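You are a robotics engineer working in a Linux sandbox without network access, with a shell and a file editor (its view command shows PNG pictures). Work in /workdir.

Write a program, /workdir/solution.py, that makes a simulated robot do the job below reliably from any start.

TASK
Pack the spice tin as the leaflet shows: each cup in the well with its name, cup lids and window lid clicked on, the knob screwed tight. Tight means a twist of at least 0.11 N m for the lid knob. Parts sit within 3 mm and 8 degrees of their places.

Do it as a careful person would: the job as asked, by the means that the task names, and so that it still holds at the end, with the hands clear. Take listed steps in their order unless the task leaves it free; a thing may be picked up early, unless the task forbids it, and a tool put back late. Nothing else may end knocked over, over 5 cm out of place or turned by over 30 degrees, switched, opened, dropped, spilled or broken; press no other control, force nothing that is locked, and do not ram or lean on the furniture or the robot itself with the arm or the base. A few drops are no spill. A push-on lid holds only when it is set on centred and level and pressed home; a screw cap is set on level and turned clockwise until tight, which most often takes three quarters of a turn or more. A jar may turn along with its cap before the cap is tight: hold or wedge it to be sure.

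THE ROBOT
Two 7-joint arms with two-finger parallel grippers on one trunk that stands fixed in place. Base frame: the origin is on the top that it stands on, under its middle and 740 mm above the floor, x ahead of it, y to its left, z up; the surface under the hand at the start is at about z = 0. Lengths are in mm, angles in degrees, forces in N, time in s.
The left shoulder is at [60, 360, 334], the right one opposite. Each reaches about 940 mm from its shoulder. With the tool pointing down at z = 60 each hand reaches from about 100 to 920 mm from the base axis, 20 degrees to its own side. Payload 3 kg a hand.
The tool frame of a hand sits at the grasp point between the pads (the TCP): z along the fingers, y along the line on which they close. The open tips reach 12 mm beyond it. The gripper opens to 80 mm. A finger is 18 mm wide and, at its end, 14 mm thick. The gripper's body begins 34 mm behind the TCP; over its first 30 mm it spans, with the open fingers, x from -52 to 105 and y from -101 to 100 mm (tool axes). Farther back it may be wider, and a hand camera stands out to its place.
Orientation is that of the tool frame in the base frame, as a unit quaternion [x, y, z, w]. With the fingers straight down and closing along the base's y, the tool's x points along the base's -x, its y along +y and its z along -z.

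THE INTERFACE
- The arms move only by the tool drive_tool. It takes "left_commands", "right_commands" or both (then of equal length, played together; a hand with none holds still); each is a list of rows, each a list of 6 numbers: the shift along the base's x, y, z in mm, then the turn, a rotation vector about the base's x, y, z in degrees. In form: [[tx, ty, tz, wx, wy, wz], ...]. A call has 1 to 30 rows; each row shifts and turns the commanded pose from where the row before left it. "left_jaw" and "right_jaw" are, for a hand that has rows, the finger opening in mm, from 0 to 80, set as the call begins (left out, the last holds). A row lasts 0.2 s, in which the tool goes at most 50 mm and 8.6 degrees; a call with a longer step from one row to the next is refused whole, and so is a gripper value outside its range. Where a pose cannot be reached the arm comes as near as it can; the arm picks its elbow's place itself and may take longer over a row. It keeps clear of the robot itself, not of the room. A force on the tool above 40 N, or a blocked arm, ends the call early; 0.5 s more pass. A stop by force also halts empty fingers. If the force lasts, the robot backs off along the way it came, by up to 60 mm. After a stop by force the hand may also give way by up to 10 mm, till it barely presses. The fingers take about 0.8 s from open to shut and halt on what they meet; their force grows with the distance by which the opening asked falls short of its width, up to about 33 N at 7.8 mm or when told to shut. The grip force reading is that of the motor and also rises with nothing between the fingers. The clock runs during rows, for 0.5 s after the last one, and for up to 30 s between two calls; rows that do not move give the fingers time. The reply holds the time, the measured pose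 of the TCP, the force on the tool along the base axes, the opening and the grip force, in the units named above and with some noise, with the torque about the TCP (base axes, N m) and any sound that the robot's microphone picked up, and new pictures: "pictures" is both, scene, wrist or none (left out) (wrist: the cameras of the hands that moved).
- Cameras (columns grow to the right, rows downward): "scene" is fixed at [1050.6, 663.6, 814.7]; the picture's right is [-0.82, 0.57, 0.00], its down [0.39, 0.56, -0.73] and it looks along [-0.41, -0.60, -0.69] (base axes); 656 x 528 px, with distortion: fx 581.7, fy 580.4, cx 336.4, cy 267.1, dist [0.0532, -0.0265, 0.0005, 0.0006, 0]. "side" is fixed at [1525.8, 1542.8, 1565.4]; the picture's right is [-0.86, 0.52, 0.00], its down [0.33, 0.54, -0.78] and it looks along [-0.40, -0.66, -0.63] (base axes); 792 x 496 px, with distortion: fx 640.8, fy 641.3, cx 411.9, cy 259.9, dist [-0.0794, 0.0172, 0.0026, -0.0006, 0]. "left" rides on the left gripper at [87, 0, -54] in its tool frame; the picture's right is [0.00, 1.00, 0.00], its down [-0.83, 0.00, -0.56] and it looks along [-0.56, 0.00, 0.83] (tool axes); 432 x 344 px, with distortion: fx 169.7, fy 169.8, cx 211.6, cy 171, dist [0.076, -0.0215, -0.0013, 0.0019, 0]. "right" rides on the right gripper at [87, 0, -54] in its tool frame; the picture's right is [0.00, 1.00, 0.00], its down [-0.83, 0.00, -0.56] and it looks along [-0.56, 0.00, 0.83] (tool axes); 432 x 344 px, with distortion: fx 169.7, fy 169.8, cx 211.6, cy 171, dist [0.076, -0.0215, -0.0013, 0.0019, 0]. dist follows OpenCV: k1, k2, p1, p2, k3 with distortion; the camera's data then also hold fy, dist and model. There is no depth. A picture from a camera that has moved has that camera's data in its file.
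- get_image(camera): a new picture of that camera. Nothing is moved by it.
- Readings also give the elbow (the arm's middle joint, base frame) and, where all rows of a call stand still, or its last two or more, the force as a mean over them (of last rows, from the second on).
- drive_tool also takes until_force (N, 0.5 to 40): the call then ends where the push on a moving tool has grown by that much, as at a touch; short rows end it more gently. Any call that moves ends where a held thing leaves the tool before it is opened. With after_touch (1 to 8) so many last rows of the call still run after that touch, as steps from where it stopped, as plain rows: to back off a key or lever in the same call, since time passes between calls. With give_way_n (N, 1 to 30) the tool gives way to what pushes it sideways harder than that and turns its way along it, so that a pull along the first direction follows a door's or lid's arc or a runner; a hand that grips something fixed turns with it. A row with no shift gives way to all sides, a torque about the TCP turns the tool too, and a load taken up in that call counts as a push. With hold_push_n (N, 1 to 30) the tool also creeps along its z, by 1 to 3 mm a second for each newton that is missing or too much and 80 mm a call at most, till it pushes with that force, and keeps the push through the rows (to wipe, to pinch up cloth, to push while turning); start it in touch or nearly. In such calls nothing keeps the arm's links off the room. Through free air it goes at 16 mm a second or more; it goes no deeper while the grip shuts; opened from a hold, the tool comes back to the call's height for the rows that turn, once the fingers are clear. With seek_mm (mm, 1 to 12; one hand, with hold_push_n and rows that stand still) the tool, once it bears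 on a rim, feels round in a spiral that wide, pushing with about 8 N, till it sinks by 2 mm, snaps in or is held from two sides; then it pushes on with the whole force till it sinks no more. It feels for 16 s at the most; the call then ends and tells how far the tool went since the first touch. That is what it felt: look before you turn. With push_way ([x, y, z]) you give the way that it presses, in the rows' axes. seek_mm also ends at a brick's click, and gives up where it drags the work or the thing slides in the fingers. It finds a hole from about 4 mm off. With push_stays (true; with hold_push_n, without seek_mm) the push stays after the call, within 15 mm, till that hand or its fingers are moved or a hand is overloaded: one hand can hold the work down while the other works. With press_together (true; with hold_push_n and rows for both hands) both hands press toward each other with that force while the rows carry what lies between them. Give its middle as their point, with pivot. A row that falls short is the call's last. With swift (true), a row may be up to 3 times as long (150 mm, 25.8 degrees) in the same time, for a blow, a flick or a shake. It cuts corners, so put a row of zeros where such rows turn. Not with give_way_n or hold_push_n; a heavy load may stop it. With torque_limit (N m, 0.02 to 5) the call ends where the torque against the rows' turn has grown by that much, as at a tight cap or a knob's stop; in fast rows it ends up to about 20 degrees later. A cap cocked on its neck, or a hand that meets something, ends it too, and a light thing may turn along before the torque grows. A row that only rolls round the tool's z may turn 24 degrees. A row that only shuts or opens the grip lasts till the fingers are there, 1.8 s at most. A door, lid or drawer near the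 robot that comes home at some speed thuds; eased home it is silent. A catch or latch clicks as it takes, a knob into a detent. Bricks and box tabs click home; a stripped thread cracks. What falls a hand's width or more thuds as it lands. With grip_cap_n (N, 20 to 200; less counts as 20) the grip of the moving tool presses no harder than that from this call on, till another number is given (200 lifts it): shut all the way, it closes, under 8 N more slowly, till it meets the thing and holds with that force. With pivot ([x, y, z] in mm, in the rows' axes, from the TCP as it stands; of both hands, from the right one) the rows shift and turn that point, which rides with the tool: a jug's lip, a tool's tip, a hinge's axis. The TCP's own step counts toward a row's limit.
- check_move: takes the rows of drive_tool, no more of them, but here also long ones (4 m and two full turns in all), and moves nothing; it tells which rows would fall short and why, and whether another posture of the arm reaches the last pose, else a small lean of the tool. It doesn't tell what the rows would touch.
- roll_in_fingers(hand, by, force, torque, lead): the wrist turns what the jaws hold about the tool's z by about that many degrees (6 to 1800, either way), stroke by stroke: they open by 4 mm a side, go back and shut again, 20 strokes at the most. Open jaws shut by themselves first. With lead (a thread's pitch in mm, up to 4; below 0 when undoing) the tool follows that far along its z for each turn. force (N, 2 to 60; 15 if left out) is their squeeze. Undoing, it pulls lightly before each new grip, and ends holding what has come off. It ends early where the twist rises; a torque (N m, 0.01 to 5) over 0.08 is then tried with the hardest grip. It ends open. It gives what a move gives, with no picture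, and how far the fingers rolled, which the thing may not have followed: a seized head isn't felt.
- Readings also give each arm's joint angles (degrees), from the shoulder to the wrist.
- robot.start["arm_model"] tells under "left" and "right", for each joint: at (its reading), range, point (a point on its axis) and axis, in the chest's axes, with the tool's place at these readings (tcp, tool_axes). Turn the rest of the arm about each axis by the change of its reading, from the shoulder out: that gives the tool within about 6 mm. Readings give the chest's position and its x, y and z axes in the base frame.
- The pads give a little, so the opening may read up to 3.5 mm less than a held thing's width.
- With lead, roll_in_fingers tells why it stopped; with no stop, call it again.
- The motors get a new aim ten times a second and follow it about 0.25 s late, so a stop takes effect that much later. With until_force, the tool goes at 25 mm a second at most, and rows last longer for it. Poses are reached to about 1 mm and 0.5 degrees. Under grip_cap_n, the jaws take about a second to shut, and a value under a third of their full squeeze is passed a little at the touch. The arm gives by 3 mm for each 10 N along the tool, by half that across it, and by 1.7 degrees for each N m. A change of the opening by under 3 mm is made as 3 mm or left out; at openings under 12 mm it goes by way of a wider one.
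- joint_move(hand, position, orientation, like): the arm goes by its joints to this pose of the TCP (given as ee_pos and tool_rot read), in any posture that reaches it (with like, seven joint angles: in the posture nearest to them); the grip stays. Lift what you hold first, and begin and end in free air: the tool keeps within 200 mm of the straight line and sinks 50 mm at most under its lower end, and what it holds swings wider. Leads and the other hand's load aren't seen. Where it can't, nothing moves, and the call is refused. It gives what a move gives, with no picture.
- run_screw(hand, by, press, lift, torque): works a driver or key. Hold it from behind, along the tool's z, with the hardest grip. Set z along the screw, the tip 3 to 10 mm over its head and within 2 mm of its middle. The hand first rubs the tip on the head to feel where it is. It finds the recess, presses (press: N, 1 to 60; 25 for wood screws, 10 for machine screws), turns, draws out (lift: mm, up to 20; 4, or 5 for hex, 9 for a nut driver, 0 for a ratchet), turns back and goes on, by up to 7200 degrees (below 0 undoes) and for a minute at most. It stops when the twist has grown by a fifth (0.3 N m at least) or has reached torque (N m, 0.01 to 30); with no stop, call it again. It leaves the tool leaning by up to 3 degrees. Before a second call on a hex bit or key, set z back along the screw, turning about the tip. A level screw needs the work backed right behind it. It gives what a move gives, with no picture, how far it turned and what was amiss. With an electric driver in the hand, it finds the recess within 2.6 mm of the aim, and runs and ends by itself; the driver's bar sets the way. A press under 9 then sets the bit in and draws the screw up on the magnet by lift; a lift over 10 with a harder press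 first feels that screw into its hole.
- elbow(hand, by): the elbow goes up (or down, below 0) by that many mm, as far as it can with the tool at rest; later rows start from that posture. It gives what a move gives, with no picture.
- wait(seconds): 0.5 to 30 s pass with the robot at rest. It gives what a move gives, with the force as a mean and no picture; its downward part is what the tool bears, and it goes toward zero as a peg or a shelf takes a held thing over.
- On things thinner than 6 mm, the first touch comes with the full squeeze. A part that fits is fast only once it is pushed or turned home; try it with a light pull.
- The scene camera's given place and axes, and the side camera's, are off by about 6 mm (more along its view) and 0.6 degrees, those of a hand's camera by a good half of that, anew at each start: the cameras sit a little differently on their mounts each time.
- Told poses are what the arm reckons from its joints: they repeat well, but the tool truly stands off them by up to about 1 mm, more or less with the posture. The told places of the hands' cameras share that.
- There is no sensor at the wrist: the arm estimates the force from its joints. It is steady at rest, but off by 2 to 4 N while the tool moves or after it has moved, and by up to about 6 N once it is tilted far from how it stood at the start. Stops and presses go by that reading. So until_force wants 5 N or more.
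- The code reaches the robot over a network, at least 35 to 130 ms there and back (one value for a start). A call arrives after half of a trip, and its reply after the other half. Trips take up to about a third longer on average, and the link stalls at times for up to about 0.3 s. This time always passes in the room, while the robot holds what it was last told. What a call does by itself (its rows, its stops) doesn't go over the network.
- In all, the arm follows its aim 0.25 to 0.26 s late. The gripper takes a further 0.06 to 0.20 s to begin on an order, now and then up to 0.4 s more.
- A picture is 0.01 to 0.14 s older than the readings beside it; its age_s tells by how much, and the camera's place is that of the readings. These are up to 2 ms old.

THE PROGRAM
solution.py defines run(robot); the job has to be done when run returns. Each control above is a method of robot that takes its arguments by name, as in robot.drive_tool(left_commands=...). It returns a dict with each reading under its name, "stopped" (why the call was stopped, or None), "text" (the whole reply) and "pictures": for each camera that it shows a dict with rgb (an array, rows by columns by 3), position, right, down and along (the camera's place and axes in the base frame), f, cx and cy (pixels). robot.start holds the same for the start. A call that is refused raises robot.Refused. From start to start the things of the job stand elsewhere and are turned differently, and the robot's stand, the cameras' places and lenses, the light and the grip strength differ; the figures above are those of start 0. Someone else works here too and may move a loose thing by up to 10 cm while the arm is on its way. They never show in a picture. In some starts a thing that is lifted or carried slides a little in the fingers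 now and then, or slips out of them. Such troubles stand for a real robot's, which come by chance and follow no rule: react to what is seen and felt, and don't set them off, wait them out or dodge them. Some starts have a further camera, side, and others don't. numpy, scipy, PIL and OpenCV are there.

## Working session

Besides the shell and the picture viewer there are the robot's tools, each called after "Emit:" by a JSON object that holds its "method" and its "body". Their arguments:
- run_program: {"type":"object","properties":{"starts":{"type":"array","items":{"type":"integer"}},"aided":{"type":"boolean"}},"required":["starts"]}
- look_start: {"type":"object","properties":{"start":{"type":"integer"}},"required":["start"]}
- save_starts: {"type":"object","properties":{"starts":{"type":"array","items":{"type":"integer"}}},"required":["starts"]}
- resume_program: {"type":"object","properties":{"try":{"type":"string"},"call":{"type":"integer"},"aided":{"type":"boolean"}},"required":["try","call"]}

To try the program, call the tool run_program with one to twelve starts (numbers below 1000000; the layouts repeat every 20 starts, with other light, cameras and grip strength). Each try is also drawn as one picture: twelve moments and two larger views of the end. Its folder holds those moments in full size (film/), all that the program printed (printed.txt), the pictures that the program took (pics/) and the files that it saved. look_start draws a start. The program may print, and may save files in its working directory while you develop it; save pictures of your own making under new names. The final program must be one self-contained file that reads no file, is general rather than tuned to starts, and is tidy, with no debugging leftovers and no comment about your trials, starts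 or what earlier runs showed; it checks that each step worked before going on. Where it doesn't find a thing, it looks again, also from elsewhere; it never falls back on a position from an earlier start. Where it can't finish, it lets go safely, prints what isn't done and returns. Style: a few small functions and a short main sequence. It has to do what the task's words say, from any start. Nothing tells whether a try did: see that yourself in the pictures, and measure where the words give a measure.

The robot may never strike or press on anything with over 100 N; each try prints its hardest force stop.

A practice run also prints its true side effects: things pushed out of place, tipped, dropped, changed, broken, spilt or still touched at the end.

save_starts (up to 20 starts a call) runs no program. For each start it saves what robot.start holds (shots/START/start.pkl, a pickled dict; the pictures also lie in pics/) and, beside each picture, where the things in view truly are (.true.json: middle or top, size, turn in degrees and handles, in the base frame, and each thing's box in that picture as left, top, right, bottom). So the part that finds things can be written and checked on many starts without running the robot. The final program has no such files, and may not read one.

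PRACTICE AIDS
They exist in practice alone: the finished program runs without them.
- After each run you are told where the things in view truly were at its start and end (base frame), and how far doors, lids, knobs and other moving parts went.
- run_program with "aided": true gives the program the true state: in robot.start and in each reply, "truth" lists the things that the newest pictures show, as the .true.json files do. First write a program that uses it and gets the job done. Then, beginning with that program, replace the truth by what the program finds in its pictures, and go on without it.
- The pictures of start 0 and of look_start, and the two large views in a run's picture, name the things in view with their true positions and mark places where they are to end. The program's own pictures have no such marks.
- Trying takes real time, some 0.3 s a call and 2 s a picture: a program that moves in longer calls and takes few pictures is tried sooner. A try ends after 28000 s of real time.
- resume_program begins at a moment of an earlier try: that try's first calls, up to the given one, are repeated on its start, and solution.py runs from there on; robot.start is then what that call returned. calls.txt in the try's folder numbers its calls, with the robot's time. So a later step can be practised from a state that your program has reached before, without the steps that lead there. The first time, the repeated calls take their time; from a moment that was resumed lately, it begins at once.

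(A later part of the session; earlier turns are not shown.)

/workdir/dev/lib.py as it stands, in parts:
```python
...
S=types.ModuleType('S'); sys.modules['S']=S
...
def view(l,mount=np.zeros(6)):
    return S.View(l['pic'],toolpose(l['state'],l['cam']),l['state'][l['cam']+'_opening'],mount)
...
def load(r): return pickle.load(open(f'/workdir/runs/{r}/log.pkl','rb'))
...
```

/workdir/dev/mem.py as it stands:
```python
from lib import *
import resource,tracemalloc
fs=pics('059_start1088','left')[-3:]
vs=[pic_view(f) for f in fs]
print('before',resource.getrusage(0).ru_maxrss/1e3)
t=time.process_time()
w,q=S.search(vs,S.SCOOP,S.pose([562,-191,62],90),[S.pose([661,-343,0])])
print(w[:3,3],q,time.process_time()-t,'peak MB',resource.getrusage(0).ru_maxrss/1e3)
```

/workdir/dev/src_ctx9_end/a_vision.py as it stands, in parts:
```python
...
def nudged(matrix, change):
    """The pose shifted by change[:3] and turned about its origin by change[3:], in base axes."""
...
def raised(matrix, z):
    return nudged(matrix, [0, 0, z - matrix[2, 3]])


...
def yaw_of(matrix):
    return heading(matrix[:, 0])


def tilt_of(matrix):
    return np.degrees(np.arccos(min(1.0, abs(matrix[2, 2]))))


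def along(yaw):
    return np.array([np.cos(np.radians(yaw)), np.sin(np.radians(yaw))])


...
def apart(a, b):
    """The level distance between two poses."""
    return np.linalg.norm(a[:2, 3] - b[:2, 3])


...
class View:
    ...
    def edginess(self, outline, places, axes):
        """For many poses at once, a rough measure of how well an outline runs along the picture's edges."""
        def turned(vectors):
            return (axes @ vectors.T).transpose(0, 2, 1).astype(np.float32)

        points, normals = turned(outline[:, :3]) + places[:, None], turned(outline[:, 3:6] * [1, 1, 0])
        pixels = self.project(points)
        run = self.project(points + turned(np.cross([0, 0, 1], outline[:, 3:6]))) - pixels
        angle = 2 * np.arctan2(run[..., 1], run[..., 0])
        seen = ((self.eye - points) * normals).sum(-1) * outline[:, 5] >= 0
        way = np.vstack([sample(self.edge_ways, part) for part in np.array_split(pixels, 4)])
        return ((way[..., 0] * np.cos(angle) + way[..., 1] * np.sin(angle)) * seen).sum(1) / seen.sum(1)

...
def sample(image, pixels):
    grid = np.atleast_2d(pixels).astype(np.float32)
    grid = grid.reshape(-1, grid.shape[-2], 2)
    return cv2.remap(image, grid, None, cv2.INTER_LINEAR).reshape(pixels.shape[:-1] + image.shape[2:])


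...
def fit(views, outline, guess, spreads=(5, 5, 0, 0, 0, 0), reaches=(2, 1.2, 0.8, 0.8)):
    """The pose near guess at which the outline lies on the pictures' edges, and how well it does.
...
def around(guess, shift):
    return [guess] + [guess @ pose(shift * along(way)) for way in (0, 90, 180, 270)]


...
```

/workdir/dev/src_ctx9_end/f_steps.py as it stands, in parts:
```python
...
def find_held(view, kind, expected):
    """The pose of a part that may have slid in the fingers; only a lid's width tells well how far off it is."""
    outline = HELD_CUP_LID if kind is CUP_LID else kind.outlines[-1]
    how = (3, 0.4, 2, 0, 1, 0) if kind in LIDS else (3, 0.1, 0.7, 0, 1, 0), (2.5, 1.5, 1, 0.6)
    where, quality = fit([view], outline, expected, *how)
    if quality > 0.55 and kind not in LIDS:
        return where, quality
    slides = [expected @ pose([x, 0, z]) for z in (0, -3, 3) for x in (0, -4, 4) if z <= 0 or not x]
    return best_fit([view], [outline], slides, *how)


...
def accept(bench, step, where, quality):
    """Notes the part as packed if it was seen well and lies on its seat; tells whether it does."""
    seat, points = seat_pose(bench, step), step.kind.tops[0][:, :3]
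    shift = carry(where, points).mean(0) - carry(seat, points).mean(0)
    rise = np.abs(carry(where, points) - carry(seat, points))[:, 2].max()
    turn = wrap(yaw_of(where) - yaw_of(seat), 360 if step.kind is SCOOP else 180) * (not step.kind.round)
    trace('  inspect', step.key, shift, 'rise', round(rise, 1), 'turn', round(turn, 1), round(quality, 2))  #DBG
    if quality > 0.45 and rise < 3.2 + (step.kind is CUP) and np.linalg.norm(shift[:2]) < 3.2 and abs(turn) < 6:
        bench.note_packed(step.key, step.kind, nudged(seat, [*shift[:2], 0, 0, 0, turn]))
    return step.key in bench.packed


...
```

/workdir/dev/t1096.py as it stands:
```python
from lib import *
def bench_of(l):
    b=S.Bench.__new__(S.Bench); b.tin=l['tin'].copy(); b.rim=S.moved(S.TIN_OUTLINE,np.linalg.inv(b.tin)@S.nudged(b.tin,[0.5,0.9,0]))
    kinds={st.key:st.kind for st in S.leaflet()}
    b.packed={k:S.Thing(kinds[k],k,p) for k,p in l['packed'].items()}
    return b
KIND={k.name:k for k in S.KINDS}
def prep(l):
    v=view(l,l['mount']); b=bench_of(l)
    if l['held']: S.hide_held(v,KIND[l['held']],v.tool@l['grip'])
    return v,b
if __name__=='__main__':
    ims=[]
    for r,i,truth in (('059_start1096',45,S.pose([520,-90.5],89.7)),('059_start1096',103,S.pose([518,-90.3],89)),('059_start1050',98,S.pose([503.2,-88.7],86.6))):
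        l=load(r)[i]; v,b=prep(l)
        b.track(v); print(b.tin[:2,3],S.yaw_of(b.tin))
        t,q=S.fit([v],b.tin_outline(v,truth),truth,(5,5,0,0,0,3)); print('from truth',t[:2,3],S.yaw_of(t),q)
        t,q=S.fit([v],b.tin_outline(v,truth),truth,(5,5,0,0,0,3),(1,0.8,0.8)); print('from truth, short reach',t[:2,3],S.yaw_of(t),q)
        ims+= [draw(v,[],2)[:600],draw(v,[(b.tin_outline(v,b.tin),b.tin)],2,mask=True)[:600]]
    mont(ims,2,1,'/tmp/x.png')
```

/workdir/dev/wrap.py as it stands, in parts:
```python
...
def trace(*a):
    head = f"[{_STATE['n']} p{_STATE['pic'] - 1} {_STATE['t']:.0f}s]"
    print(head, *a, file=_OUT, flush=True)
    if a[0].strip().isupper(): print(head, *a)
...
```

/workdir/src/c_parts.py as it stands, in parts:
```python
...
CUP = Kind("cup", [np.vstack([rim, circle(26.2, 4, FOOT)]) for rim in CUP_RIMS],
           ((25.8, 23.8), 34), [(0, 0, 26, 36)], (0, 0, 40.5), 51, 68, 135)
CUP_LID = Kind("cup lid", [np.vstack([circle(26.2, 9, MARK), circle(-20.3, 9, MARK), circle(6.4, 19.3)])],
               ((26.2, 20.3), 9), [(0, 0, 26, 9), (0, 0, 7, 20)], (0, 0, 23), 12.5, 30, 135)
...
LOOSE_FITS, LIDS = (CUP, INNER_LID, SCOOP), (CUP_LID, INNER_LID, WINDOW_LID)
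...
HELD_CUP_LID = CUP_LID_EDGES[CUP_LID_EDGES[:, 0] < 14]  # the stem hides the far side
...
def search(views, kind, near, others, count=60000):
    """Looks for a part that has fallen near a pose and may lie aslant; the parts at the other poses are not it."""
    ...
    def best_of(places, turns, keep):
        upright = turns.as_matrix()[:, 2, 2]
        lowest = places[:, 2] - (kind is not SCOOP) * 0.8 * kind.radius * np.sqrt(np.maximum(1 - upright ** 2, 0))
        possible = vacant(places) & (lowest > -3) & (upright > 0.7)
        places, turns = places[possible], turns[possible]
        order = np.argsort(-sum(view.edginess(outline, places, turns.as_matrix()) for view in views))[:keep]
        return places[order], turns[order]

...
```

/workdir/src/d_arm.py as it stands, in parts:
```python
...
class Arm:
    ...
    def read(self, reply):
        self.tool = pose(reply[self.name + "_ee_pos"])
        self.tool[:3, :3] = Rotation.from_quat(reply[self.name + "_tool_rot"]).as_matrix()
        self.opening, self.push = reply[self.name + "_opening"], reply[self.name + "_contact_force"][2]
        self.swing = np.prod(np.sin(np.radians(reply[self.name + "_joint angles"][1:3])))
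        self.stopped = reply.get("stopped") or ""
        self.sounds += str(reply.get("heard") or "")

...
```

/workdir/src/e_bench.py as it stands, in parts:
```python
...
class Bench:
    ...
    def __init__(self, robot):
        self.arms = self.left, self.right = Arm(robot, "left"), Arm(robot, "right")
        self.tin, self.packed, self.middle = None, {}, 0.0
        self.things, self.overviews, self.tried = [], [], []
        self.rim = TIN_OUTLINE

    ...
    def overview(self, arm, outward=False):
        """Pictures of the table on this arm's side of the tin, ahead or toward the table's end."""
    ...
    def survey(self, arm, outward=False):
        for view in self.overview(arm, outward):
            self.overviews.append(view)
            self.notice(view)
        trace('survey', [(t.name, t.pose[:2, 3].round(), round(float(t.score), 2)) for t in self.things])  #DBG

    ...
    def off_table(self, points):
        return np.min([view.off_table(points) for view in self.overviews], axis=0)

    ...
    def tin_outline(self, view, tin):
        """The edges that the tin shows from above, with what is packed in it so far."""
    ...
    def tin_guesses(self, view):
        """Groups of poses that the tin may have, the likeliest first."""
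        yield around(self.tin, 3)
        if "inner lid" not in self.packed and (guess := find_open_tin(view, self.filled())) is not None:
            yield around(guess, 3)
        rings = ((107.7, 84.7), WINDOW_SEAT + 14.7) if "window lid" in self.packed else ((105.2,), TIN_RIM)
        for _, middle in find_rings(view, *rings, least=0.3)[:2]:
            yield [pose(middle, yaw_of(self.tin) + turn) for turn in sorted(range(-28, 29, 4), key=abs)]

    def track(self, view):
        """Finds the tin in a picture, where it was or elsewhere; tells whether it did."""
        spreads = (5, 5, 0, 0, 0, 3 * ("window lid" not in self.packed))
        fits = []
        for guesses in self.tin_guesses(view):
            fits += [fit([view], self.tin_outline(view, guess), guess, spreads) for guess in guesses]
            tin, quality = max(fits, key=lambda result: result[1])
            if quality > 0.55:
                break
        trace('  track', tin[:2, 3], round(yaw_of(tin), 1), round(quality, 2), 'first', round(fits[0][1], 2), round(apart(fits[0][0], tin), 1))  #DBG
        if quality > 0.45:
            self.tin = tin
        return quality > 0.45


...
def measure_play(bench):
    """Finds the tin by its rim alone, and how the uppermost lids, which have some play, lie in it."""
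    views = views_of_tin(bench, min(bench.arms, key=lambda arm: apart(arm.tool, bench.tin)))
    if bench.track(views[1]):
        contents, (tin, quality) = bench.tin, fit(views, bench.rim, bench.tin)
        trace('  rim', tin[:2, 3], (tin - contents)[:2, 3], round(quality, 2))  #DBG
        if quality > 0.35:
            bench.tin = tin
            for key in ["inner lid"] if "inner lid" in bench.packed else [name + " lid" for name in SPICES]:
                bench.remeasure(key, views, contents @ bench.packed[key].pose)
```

View /tmp/x.png

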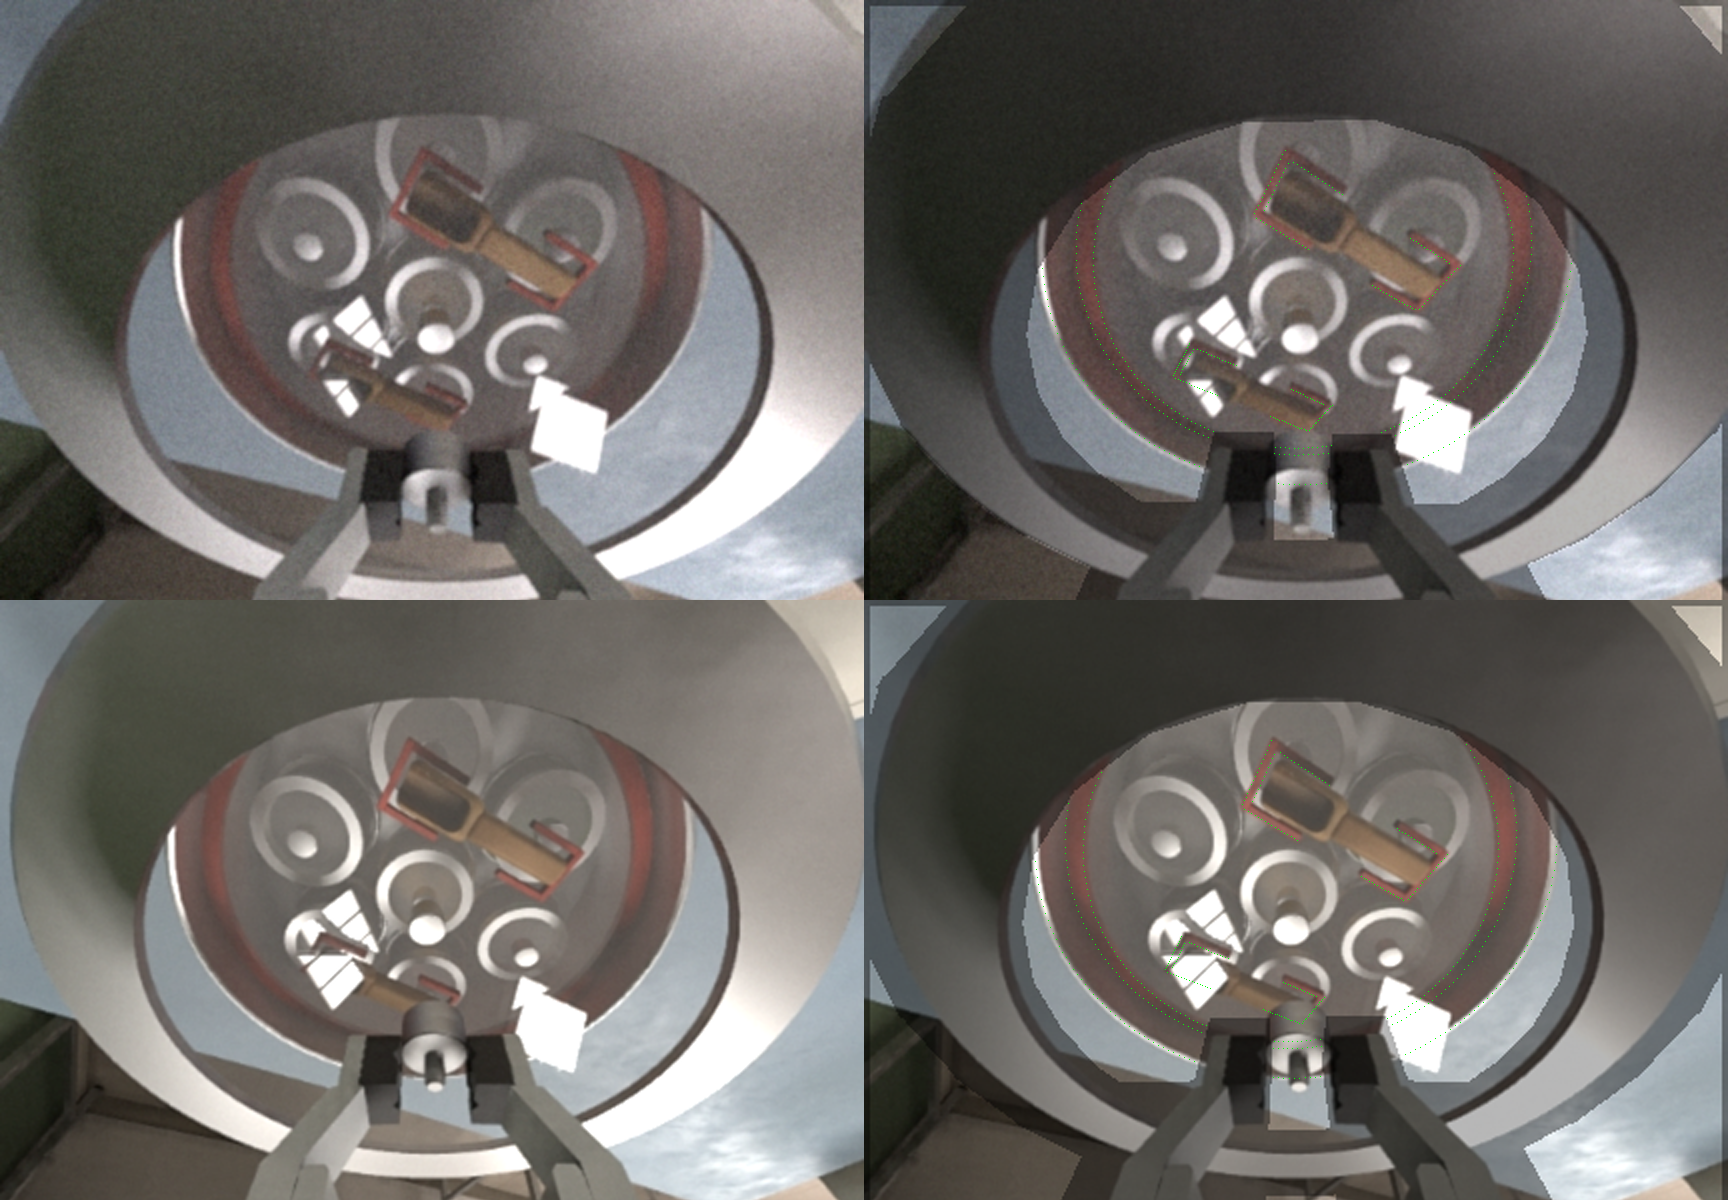

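```bash
cd /workdir; cat > dev/t6.py <<'E'
from t1096 import *
import sys
rng=np.random.default_rng(1); res=[]
for r in sys.argv[1:]:
    for i,l in enumerate(load('059_start'+r)):
        if not l['held'] or (l['held'] in('cup','cup lid') and i%3): continue
        v,b=prep(l); y=3*('window lid' not in b.packed)
        for d in (5,7,10,15,25,40,66):
            g=S.nudged(b.tin,[*(d*S.along(rng.uniform(0,360))),0,0,0,rng.normal(0,3)])
            t,q=max([S.fit([v],b.tin_outline(v,x),x,(5,5,1,0,0,y)) for x in S.around(g,3)],key=lambda a:a[1])
            if S.apart(t,b.tin)>2.5: res.append((round(float(q),2),l['held'],d,round(float(S.apart(t,g)),1),round(float(t[2,3]),1)))
res.sort(reverse=True); print(len(res),res[:14]); print([x for x in res if x[3]<2][:8])
E
(python3 dev/t6.py 99 1048 1001 1075 1021 1096 & python3 dev/t6.py 1065 1059 1086 1087 1050; wait)
python3 - <<'E'
import glob,re,numpy as np
for f in sorted(glob.glob('/workdir/runs/0[45]*/trace.txt')):
    name=None; L=open(f).read().split('\n')
    for k,line in enumerate(L):
        m=re.search(r'take (.*?) \[',line)
        if m: name=m[1]
        m=re.search(r'hold \[(.*?)\] tilt (\S+) (\S+)',line)
        if m:
            v=np.array(m[1].split(),float)
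            if np.linalg.norm(v)>2 and float(m[3])>0.5:
                nxt=[re.sub(r'.*gap (\S+).*',r'gap \1',x) for x in L[k:k+6] if ' set ' in x]+[x.split(']',1)[1][:60] for x in L[k:k+7] if 'inspect' in x or 'AGAIN' in x]
                print(f.split('/')[3],line.split(']')[0],name,v,m[2],m[3],nxt)
E
```

```text
300 [(0.58, 'knob', 7, 3.8, 1.0), (0.54, 'inner lid', 66, 4.3, -0.9), (0.54, 'inner lid', 66, 2.1, 0.8), (0.46, 'inner lid', 66, 3.7, -0.1), (0.43, 'window lid', 7, 3.7, 0.8), (0.4, 'cup lid', 66, 1.0, 0.5), (0.38, 'cup', 66, 7.0, 0.7), (0.37, 'cup lid', 66, 2.5, -1.3), (0.36, 'window lid', 10, 6.3, -0.8), (0.36, 'cup', 7, 4.0, 0.8), (0.35, 'window lid', 7, 3.6, 0.2), (0.35, 'scoop', 7, 1.3, 0.4), (0.35, 'cup', 10, 3.8, -0.8), (0.34, 'window lid', 7, 3.8, 0.7)]
[(0.4, 'cup lid', 66, 1.0, 0.5), (0.35, 'scoop', 7, 1.3, 0.4), (0.3, 'window lid', 10, 1.3, 0.6), (0.27, 'cup lid', 7, 1.4, 0.1), (0.26, 'scoop', 10, 1.8, 1.0), (0.23, 'knob', 25, 1.5, -1.3), (0.22, 'scoop', 15, 1.7, 2.0), (0.2, 'window lid', 40, 0.6, 2.2)]
378 [(0.49, 'cup lid', 66, 2.2, 0.6), (0.47, 'cup lid', 66, 6.4, -3.4), (0.47, 'cup', 66, 3.3, 0.4), (0.45, 'cup', 66, 2.7, 1.2), (0.44, 'cup lid', 66, 2.2, -1.2), (0.43, 'window lid', 7, 4.2, 0.5), (0.43, 'window lid', 7, 4.0, 2.2), (0.43, 'cup lid', 66, 2.4, -0.8), (0.42, 'window lid', 7, 4.4, -2.3), (0.42, 'cup', 7, 4.9, -1.6), (0.41, 'scoop', 7, 5.5, -2.9), (0.41, 'scoop', 7, 4.3, 2.0), (0.41, 'inner lid', 66, 4.3, -0.1), (0.41, 'cup', 10, 6.5, 3.1)]
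[(0.4, 'cup lid', 66, 0.5, 0.4), (0.31, 'scoop', 10, 1.9, 0.3), (0.31, 'scoop', 10, 1.9, -0.6), (0.31, 'cup', 66, 1.2, 0.6), (0.29, 'cup lid', 7, 1.4, -1.1), (0.26, 'cup lid', 10, 1.4, -1.5), (0.25, 'window lid', 10, 0.7, 2.4), (0.23, 'cup lid', 7, 1.0, -0.7)]
040_start48 [59 p23 110s turmeric [-1.7 -0.1  1.2] 0.8 0.81 ['gap 0.5', '   inspect turmeric [ 0.4 -1.1  1.3] rise 2.1 turn 0.0 1.0']
040_start48 [134 p38 223s cumin [-3.4 -0.1  0.6] 1.4 0.58 ['gap 0.2', '   inspect cumin [-0.1  0.1  0.7] rise 2.0 turn 0.0 1.0']
040_start52 [86 p35 167s turmeric [-1.8  0.1  1.2] 0.7 0.78 ['gap -0.3', '   inspect turmeric [1.5 0.1 2. ] rise 3.2 turn -0.0 1.0']
040_start52 [111 p40 208s chilli [-1.8  0.1  0.9] 2.0 0.7 ['gap -0.2', '   inspect chilli [-0.3  0.4  0.7] rise 1.9 turn 0.0 0.87']
046_start54 [313 p75 601s salt [-1.7 -0.1  1.1] 1.0 0.66 ['gap -0.3', '   inspect salt [0.5 0.7 1.5] rise 2.6 turn 0.0 0.92']
047_start56 [428 p77 644s cup lid [2.  0.  0.2] 0.4 0.81 ['gap 1.0']
049_start59 [62 p23 121s turmeric [-1.4 -0.1 -3.6] 0.3 0.79 ['gap -0.3', '   inspect turmeric [ 1.  -0.2  1. ] rise 2.2 turn -0.0 1.0']
049_start59 [370 p77 618s cup lid [ 1.5 -0.   2. ] 1.3 0.53 ['gap 1.2']
049_start60 [163 p43 274s salt [-2.3 -0.1  2.2] 0.7 0.71 ['gap -0.2', '   inspect salt [-0.1  0.7  1.8] rise 2.7 turn 0.0 0.91']
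049_start60 [605 p106 946s window lid [ 0.4 -0.1 -6.3] 0.2 0.55 ['gap 1.7']
049_start76 [175 p43 285s salt [-2.  -0.   1.5] 0.7 0.67 ['gap 0.4', '   inspect salt [ 1.  -0.   0.6] rise 1.2 turn 0.0 0.9']
049_start76 [566 p96 858s window lid [-0.3 -0.1 -2.9] 0.6 0.89 ['gap 1.0']
050_start68 [141 p39 243s cumin [-1.9  0.   1.3] 0.4 0.81 ['gap 0.2', '   inspect cumin [ 0.1 -0.   0.9] rise 2.3 turn 0.0 0.97']
050_start69 [175 p44 290s salt [-2.6 -0.   1. ] 1.3 0.62 ['gap -0.1', '   inspect salt [ 1.  -0.6  0.9] rise 1.4 turn 0.0 0.87']
052_start82 [119 p33 218s mint [-1.   0.1 -1.8] 0.2 0.79 ['gap 0.1', '   inspect mint [-1.   0.9  1. ] rise 2.1 turn -0.0 0.99']
052_start82 [628 p118 1016s window lid [ 0.4  0.2 -4. ] 0.3 0.94 ['gap 0.7']
059_start1001 [180 p45 312s salt [-1.8 -0.1  1.7] 0.7 0.6 ['gap 0.7', '   inspect salt [0.5 1.5 0.9] rise 1.8 turn 0.0 0.9']
059_start1021 [190 p52 352s salt [-1.9 -0.   1.3] 1.0 0.65 ['gap -0.1', '   inspect salt [1.9 1.  1.1] rise 1.6 turn -0.0 0.89']
059_start1021 [364 p76 622s cup lid [ 0.1 -0.2  2.2] 0.3 0.59 ['gap 1.0']
059_start1048 [146 p41 263s cumin [-1.7  0.1  1.2] 0.3 0.79 ['gap 0.0', '   inspect cumin [-0.2  0.3  0.4] rise 1.6 turn 0.0 0.98']
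059_start1050 [172 p45 296s salt [-1.9 -0.1  1.6] 0.5 0.62 ['gap -0.2', '   inspect salt [1.  1.4 0.8] rise 1.3 turn -0.0 0.89']
059_start1050 [357 p72 567s cup lid [ 1.5 -0.1  3.1] 0.1 0.69 ['gap 1.3']
059_start1050 [550 p98 861s scoop [ 3.   0.  -3.1] 3.1 0.71 ['gap 0.3', '   inspect first scoop [-0.  -2.2  3.1] rise 5.5 turn 0.1 0.']
059_start1065 [182 p45 319s salt [-1.9 -0.   1.5] 0.3 0.64 ['gap 0.1', '   inspect salt [1.7 1.  0.8] rise 1.3 turn 0.0 0.9']
059_start1086 [181 p50 321s salt [-1.8 -0.1  1.9] 0.8 0.71 ['gap 0.4', '   inspect salt [1.3 0.2 1. ] rise 1.7 turn 0.0 0.89']
059_start1088 [63 p25 133s turmeric [-2.5 -0.1  1.2] 0.7 0.58 ['gap 0.3', '   inspect turmeric [ 0.3 -0.   1.5] rise 2.7 turn -0.0 0.98']
059_start1096 [174 p45 302s salt [-2.  -0.1 -0.1] 1.0 0.62 ['gap 3.4', ' AGAIN salt']
059_start1096 [339 p69 545s cup lid [0.4 0.  2.7] 0.7 0.76 ['gap 1.5']
059_start1096 [806 p153 1408s window lid [ 0.3  0.3 -6.2] 0.3 0.85 ['gap 1.4']
```

```bash
cd /workdir; cat > dev/t7.py <<'E'
from t1096 import *
import sys,pickle
pose,fit,best_fit=S.pose,S.fit,S.best_fit
def variant(name):
    def f(view,kind,expected):
        outline=kind.outlines[-1]; reach=(2.5,1.5,1,0.6)
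        sp={'old':(3,.1,.7,0,1,0),'notilt':(3,.1,.7,0,0,0),'z2':(3,.1,2,0,0,0),'z2t':(3,.4,2,0,.2,0)}[name]
        where,q=fit([view],outline,expected,sp,reach)
        if q>0.55 and name in('old','notilt'): return where,q
        slides=[expected@pose([x,0,z]) for z in (0,-3,3) for x in (0,-4,4) if z<=0 or not x]
        return best_fit([view],[outline],slides,sp,reach)
    return f
kind=sys.argv[1]; K=KIND[kind]
data=[]
for r in '99 1048 1001 1075 1021 1096 1065 1059 1086 1087 1050'.split():
    L=load('059_start'+r)
    for i,l in enumerate(L):
        if l['held']==kind and not L[i-1]['held']: data.append((r,i,view(l,l['mount']),l['grip']))
for name in ('old','notilt','z2','z2t'):
    f=variant(name); rng=np.random.default_rng(0); N=[];E=[]
    for r,i,v,g in data:
        e=v.tool@g
        def run(e2):
            w,q=f(v,K,e2); slid=np.linalg.norm((w-e2)[:3,3])>2
            if not q>(0.5 if slid else 0.65): w=e2
            return np.r_[(np.linalg.inv(e)@w)[[0,2],3],q]
        N.append(run(e))
        for _ in range(4 if kind=='scoop' else 2):
            d=rng.uniform(2,5)*S.along(rng.uniform(0,360)); E.append(run(e@pose([d[0],0,d[1]])))
    N=np.array(N);E=np.array(E)
    print(kind,name,len(N),'nominal mean',N.mean(0),'sd',N.std(0),'max',np.abs(N).max(0),'| slid: mean',E.mean(0),'sd',E.std(0),'x>2',(np.abs(E[:,0])>2).mean().round(2),flush=True)
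E
(python3 dev/t7.py scoop; python3 dev/t7.py knob) > /tmp/o1 & python3 dev/t7.py cup; wait; cat /tmp/o1
```

```text
cup old 77 nominal mean [-0.52  0.41  0.77] sd [0.68 0.69 0.08] max [2.02 1.88 0.9 ] | slid: mean [-0.46  0.5   0.74] sd [1.28 1.43 0.09] x>2 0.14
cup notilt 77 nominal mean [-0.31  0.38  0.75] sd [0.98 0.84 0.08] max [3.94 3.91 0.89] | slid: mean [-0.45  0.58  0.74] sd [1.44 1.47 0.08] x>2 0.18
cup z2 77 nominal mean [-0.62  0.72  0.77] sd [1.22 1.24 0.07] max [4.07 4.05 0.89] | slid: mean [-0.59  0.69  0.76] sd [1.27 1.29 0.08] x>2 0.14
cup z2t 77 nominal mean [-0.82  0.93  0.8 ] sd [1.2  1.39 0.05] max [3.72 3.93 0.91] | slid: mean [-0.77  0.86  0.8 ] sd [1.18 1.37 0.06] x>2 0.16
scoop old 25 nominal mean [-0.2   0.17  0.72] sd [0.79 0.75 0.09] max [3.02 3.09 0.88] | slid: mean [-0.42  0.25  0.71] sd [1.8  1.65 0.1 ] x>2 0.3
scoop notilt 25 nominal mean [-0.54  0.48  0.71] sd [0.61 0.59 0.1 ] max [1.81 1.61 0.87] | slid: mean [-0.49  0.41  0.71] sd [1.21 1.2  0.11] x>2 0.07
scoop z2 25 nominal mean [-0.43  0.26  0.72] sd [1.12 1.57 0.1 ] max [3.99 6.73 0.87] | slid: mean [-0.49  0.36  0.71] sd [1.77 1.6  0.1 ] x>2 0.07
scoop z2t 25 nominal mean [-0.67  0.58  0.75] sd [0.61 0.64 0.08] max [1.82 1.95 0.92] | slid: mean [-0.66  0.56  0.75] sd [0.92 0.89 0.09] x>2 0.03
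knob old 11 nominal mean [0.09 0.2  0.87] sd [0.39 0.14 0.09] max [0.86 0.49 1.  ] | slid: mean [-0.25  0.48  0.84] sd [1.79 1.37 0.1 ] x>2 0.36
knob notilt 11 nominal mean [-0.09  0.26  0.86] sd [0.43 0.16 0.09] max [0.74 0.53 0.96] | slid: mean [-0.26  0.38  0.82] sd [1.06 0.81 0.09] x>2 0.14
knob z2 11 nominal mean [-0.41  0.51  0.88] sd [0.64 0.37 0.07] max [1.41 1.24 0.96] | slid: mean [-0.43  0.52  0.89] sd [0.59 0.47 0.07] x>2 0.0
knob z2t 11 nominal mean [-0.43  0.5   0.91] sd [0.54 0.32 0.06] max [1.17 1.19 0.96] | slid: mean [-0.4   0.48  0.9 ] sd [0.54 0.42 0.07] x>2 0.0
```

```bash
cd /workdir; sed -e "s/outline=kind.outlines\[-1\]/outline=S.HELD_CUP_LID if kind is S.CUP_LID else kind.outlines[-1]/; s/'z2':(3,.1,2,0,0,0)/'z2':(3,.4,2,0,1,0)/; s/for name in ('old','notilt','z2','z2t')/for name in ('z2','z2t')/" dev/t7.py > dev/t8.py; (python3 dev/t8.py "inner lid"; python3 dev/t8.py "window lid") > /tmp/o1 & python3 dev/t8.py "cup lid"; wait; cat /tmp/o1
```

```text
cup lid z2 77 nominal mean [-0.06  0.32  0.71] sd [0.51 0.7  0.09] max [1.61 3.11 0.88] | slid: mean [-0.15  0.23  0.71] sd [0.94 0.91 0.1 ] x>2 0.05
cup lid z2t 77 nominal mean [-0.11  0.3   0.71] sd [0.48 0.71 0.09] max [1.5  3.12 0.88] | slid: mean [-0.21  0.21  0.7 ] sd [0.88 0.91 0.1 ] x>2 0.04
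inner lid z2 11 nominal mean [0.04 0.19 0.81] sd [0.23 0.26 0.13] max [0.39 0.93 0.99] | slid: mean [-0.12 -0.09  0.77] sd [0.4  0.73 0.16] x>2 0.0
inner lid z2t 11 nominal mean [0.03 0.19 0.81] sd [0.23 0.26 0.13] max [0.38 0.92 1.  ] | slid: mean [-0.3  -0.03  0.78] sd [0.99 0.68 0.16] x>2 0.05
window lid z2 12 nominal mean [ 0.08 -0.43  0.85] sd [0.3  1.76 0.03] max [0.64 6.16 0.92] | slid: mean [ 0.08 -0.43  0.85] sd [0.3  1.76 0.03] x>2 0.0
window lid z2t 12 nominal mean [ 0.08 -0.43  0.84] sd [0.3  1.76 0.04] max [0.64 6.16 0.91] | slid: mean [ 0.08 -0.43  0.84] sd [0.3  1.76 0.04] x>2 0.0
```

```bash
cd /workdir; python3 - <<'E'
def sub(p,a,b):
    s=open(p).read(); assert s.count(a)==1,(p,a,s.count(a)); open(p,'w').write(s.replace(a,b))
F='src/f_steps.py'; E='src/e_bench.py'; A='src/a_vision.py'; C='src/c_parts.py'
sub(F,'''    """The pose of a part that may have slid in the fingers; only a lid's width tells well how far off it is."""
    outline = HELD_CUP_LID if kind is CUP_LID else kind.outlines[-1]
    how = (3, 0.4, 2, 0, 1, 0) if kind in LIDS else (3, 0.1, 0.7, 0, 1, 0), (2.5, 1.5, 1, 0.6)
    where, quality = fit([view], outline, expected, *how)
    if quality > 0.55 and kind not in LIDS:
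        return where, quality
    slides = [expected @ pose([x, 0, z]) for z in (0, -3, 3) for x in (0, -4, 4) if z <= 0 or not x]
    return best_fit([view], [outline], slides, *how)
''','''    """The pose of a part in the fingers; a lid, or a part that seems to have slid, is fitted more freely."""
    outline, reaches = HELD_CUP_LID if kind is CUP_LID else kind.outlines[-1], (2.5, 1.5, 1, 0.6)
    where, quality = fit([view], outline, expected, (3, 0.1, 0.7, 0, 1, 0), reaches)
    unmoved = np.abs(where - expected).max() < 1.2 and abs(tilt_of(where) - tilt_of(expected)) < 1
    if quality > 0.55 and kind not in LIDS and (unmoved or kind is CUP):
        return where, quality
    slides = [expected @ pose([x, 0, z]) for z in (0, -3, 3) for x in (0, -4, 4) if z <= 0 or not x]
    return best_fit([view], [outline], slides, (3, 0.4, 2, 0, 1 if kind in LIDS else 0.2, 0), reaches)
''')
sub(F,"rise < 3.2 + (step.kind is CUP) and","rise < 4.2 and")
sub(E,'''        """Finds the tin in a picture, where it was or elsewhere; tells whether it did."""
        spreads = (5, 5, 0, 0, 0, 3 * ("window lid" not in self.packed))
''','''        """Finds the tin in a picture, where it was or elsewhere; tells whether it did.

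        Its height is left a little free, as the hand stands off its told place by up to a millimetre.
        """
        spreads = (5, 5, 1, 0, 0, 3 * ("window lid" not in self.packed))
''')
sub(E,'''            if quality > 0.55:
                break
''','''            if quality > 0.65:
                break
''')
sub(E,"trace('  track', tin[:2, 3],","trace('  track', tin[:3, 3],")
sub(E,'''        if quality > 0.45:
            self.tin = tin
        return quality > 0.45
''','''        found = quality > (0.35 if apart(tin, self.tin) < 2 else 0.45) and abs(tin[2, 3]) < 3
        if found:
            self.tin = tin
        return found
''')
sub(E,"        yield around(self.tin, 3)\n","        yield around(raised(self.tin, 0), 3)\n")
sub(E,"        contents, (tin, quality) = bench.tin, fit(views, bench.rim, bench.tin)\n","        contents = raised(bench.tin, 0)\n        tin, quality = fit(views, bench.rim, contents)\n")
sub(A,'''        way = np.vstack([sample(self.edge_ways, part) for part in np.array_split(pixels, 4)])
''','''        way = sample(self.edge_ways, pixels)
''')
sub(C,'''        order = np.argsort(-sum(view.edginess(outline, places, turns.as_matrix()) for view in views))[:keep]
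''','''        batches = zip(*(np.array_split(rows, len(places) // 500 + 1) for rows in (places, turns.as_matrix())))
        scores = np.concatenate([sum(view.edginess(outline, *batch) for view in views) for batch in batches])
        order = np.argsort(-scores)[:keep]
''')
E
./build.sh; python3 dev/mem.py; sed -e "s/f=variant(name)/f=S.find_held/; s/for name in ('old','notilt','z2','z2t')/for name in ('new',)/" dev/t7.py > dev/t8.py; (python3 dev/t8.py scoop; python3 dev/t8.py knob) > /tmp/o1 & python3 dev/t8.py cup; wait; cat /tmp/o1; grep -n "bench.tin\b" src/f_steps.py
```

```text
1887 solution.py
before 143.732
[ 564.07 -191.19   59.19] 0.674863387978142 20.453791121 peak MB 155.404
cup new 77 nominal mean [-0.52  0.41  0.77] sd [0.68 0.69 0.08] max [2.02 1.88 0.9 ] | slid: mean [-0.44  0.52  0.74] sd [1.29 1.39 0.09] x>2 0.13
scoop new 25 nominal mean [-0.49  0.44  0.74] sd [0.53 0.51 0.08] max [1.79 1.95 0.88] | slid: mean [-0.63  0.58  0.75] sd [1.12 0.96 0.09] x>2 0.08
knob new 11 nominal mean [0.09 0.2  0.87] sd [0.39 0.14 0.09] max [0.86 0.49 1.  ] | slid: mean [-0.53  0.61  0.87] sd [1.17 1.06 0.11] x>2 0.18
27:    return bench.tin @ (bench.packed[step.base].pose if step.base else np.eye(4)) @ step.seat
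36:    if apart(seat, bench.tin) < 30:
38:    outward = heading(seat[:2, 3] - bench.tin[:2, 3]) - yaw_of(seat)
129:        return room(spot) > 20 and apart(spot, bench.tin) > 235 and not bench.off_table(drum(spot, margin, 0)).any()
133:                  key=lambda spot: apart(spot, arm.tool) + apart(spot, bench.tin) - 10 * room(spot))
166:            raise Astray(bench.right, Thing(step.kind, step.wanted, bench.tin))
240:                bench.remeasure(step.base, [view], bench.tin @ bench.packed[step.base].pose)
399:    others = [bench.tin @ other.pose for other in bench.packed.values() if other.kind is thing.kind]
419:            if inner <= apart(spot, bench.tin) < outer and (floor or on_table):
428:        yield bench.tin, range(4, 48, 4), 80
429:    for view in chain(look_down(bench, arm, bench.tin), *(bench.overview(other) for other in bench.arms)):
```

```bash
cd /workdir; python3 - <<'E'
def sub(p,a,b):
    s=open(p).read(); assert s.count(a)==1,(p,a,s.count(a)); open(p,'w').write(s.replace(a,b))
F='src/f_steps.py'; E='src/e_bench.py'; A='src/a_vision.py'; C='src/c_parts.py'
sub(E,'''        """Finds the tin in a picture, where it was or elsewhere; tells whether it did.

        Its height is left a little free, as the hand stands off its told place by up to a millimetre.
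        """
''','''        """Finds the tin in a picture, where it was or elsewhere; tells whether it did.

        The hand stands a little off its told place, so the camera's height is trued up on the tin, too.
        """
''')
sub(E,'''        if found:
            self.tin = tin
''','''        if found:
            self.tin, view.eye = raised(tin, 0), view.eye - [0, 0, tin[2, 3]]
''')
sub(E,"        yield around(raised(self.tin, 0), 3)\n","        yield around(self.tin, 3)\n")
sub(E,"        contents = raised(bench.tin, 0)\n        tin, quality = fit(views, bench.rim, contents)\n","        contents, (tin, quality) = bench.tin, fit(views, bench.rim, bench.tin)\n")
sub(E,"self.things, self.overviews, self.tried = [], [], []","self.things, self.overviews, self.tried = [], {}, []")
sub(E,'''        for view in self.overview(arm, outward):
            self.overviews.append(view)
''','''        for station, view in enumerate(self.overview(arm, outward)):
            self.overviews[arm.name, outward, station] = view
''')
sub(E,"for view in self.overviews]","for view in self.overviews.values()]")
E
./build.sh; cat > dev/t9.py <<'E'
from t1096 import *
import sys
for r in sys.argv[1:]:
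    out=[]
    for i,l in enumerate(load('059_start'+r)):
        if not l['held']: continue
        v,b=prep(l); t0=b.tin; tr=[]; S.trace=lambda *a:tr.append(a); t=time.process_time()
        ok=b.track(v)
        out.append(f"{l['held'][:1]}{'' if ok else '!!!'}{S.apart(t0,b.tin):.1f}/{S.yaw_of(b.tin):.1f}/{tr[0][3]:.2f}/{time.process_time()-t:.0f}s")
    print(r,' '.join(out),flush=True)
E
(python3 dev/t9.py 1096 1086 > /tmp/o1 & python3 dev/t9.py 1050 1065; wait; cat /tmp/o1)
```

```text
1886 solution.py
1050 c0.4/86.4/0.80/0s c0.5/86.3/0.82/0s c0.3/86.4/0.82/0s c0.5/86.6/0.89/0s c1.2/85.3/0.73/0s c1.4/86.3/0.69/0s c0.5/86.4/0.69/0s c1.1/86.8/0.79/0s c0.5/86.9/0.82/0s c0.1/86.8/0.76/0s c0.5/86.7/0.78/0s c0.3/86.6/0.77/0s c0.5/86.8/0.87/0s c0.0/86.9/0.83/0s i0.9/86.6/0.87/0s s0.6/86.5/0.77/0s s0.8/86.7/0.78/0s s0.9/86.7/0.76/0s w0.3/86.5/0.58/2s k0.2/86.4/0.82/0s
1065 c0.3/83.4/0.78/0s c0.5/83.4/0.86/0s c0.3/83.4/0.90/0s c0.5/83.4/0.92/0s c0.9/82.5/0.68/0s c1.6/83.0/0.69/0s c0.1/83.0/0.72/0s c0.2/82.9/0.71/0s c0.2/83.3/0.67/0s c0.0/83.1/0.68/0s c0.3/83.1/0.73/0s c0.7/83.5/0.70/0s c0.1/83.7/0.74/0s c0.4/83.8/0.74/0s i0.5/83.6/0.84/0s s0.2/83.8/0.79/0s s0.9/83.5/0.63/2s w0.2/83.5/0.52/2s k0.5/83.6/0.87/0s
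1096 c0.7/89.4/0.76/0s c0.5/89.4/0.76/0s c0.3/89.5/0.79/0s c0.2/89.6/0.86/0s c1.3/88.0/0.65/0s c1.2/88.2/0.67/0s c0.2/87.6/0.67/1s c0.3/87.3/0.64/2s c2.3/88.5/0.65/1s c0.7/88.7/0.62/1s c0.6/88.6/0.74/0s c0.7/89.3/0.67/0s c0.6/88.9/0.79/0s c0.6/89.3/0.75/0s c0.4/89.5/0.65/0s c0.3/89.3/0.64/3s c0.7/89.6/0.77/0s i0.7/88.5/0.84/0s s0.6/88.6/0.75/0s s0.9/88.7/0.74/0s s1.2/88.6/0.75/0s s0.6/88.6/0.72/0s s0.8/88.6/0.71/0s s0.2/88.8/0.72/0s s0.4/89.0/0.72/0s s0.3/89.3/0.71/0s w0.3/89.5/0.53/2s k0.7/89.4/0.87/0s
1086 c0.4/85.7/0.81/0s c0.3/85.7/0.87/0s c0.3/85.7/0.86/0s c0.3/85.8/0.91/0s c0.8/85.0/0.73/0s c1.1/85.7/0.76/0s c0.4/85.6/0.80/0s c0.5/85.5/0.76/0s c0.2/85.6/0.78/0s c0.5/85.6/0.74/0s c0.5/85.6/0.76/0s c0.6/85.3/0.71/0s c0.2/85.6/0.82/0s c0.4/85.5/0.72/0s i0.7/85.6/0.88/0s s0.4/85.6/0.82/0s s0.4/85.6/0.74/0s w0.4/84.7/0.45/1s w1.2/86.8/0.46/1s w0.5/84.6/0.59/2s w1.0/87.1/0.45/1s w0.6/84.9/0.59/2s w1.4/85.2/0.46/1s w0.3/84.9/0.48/1s k1.3/87.2/0.87/0s
```

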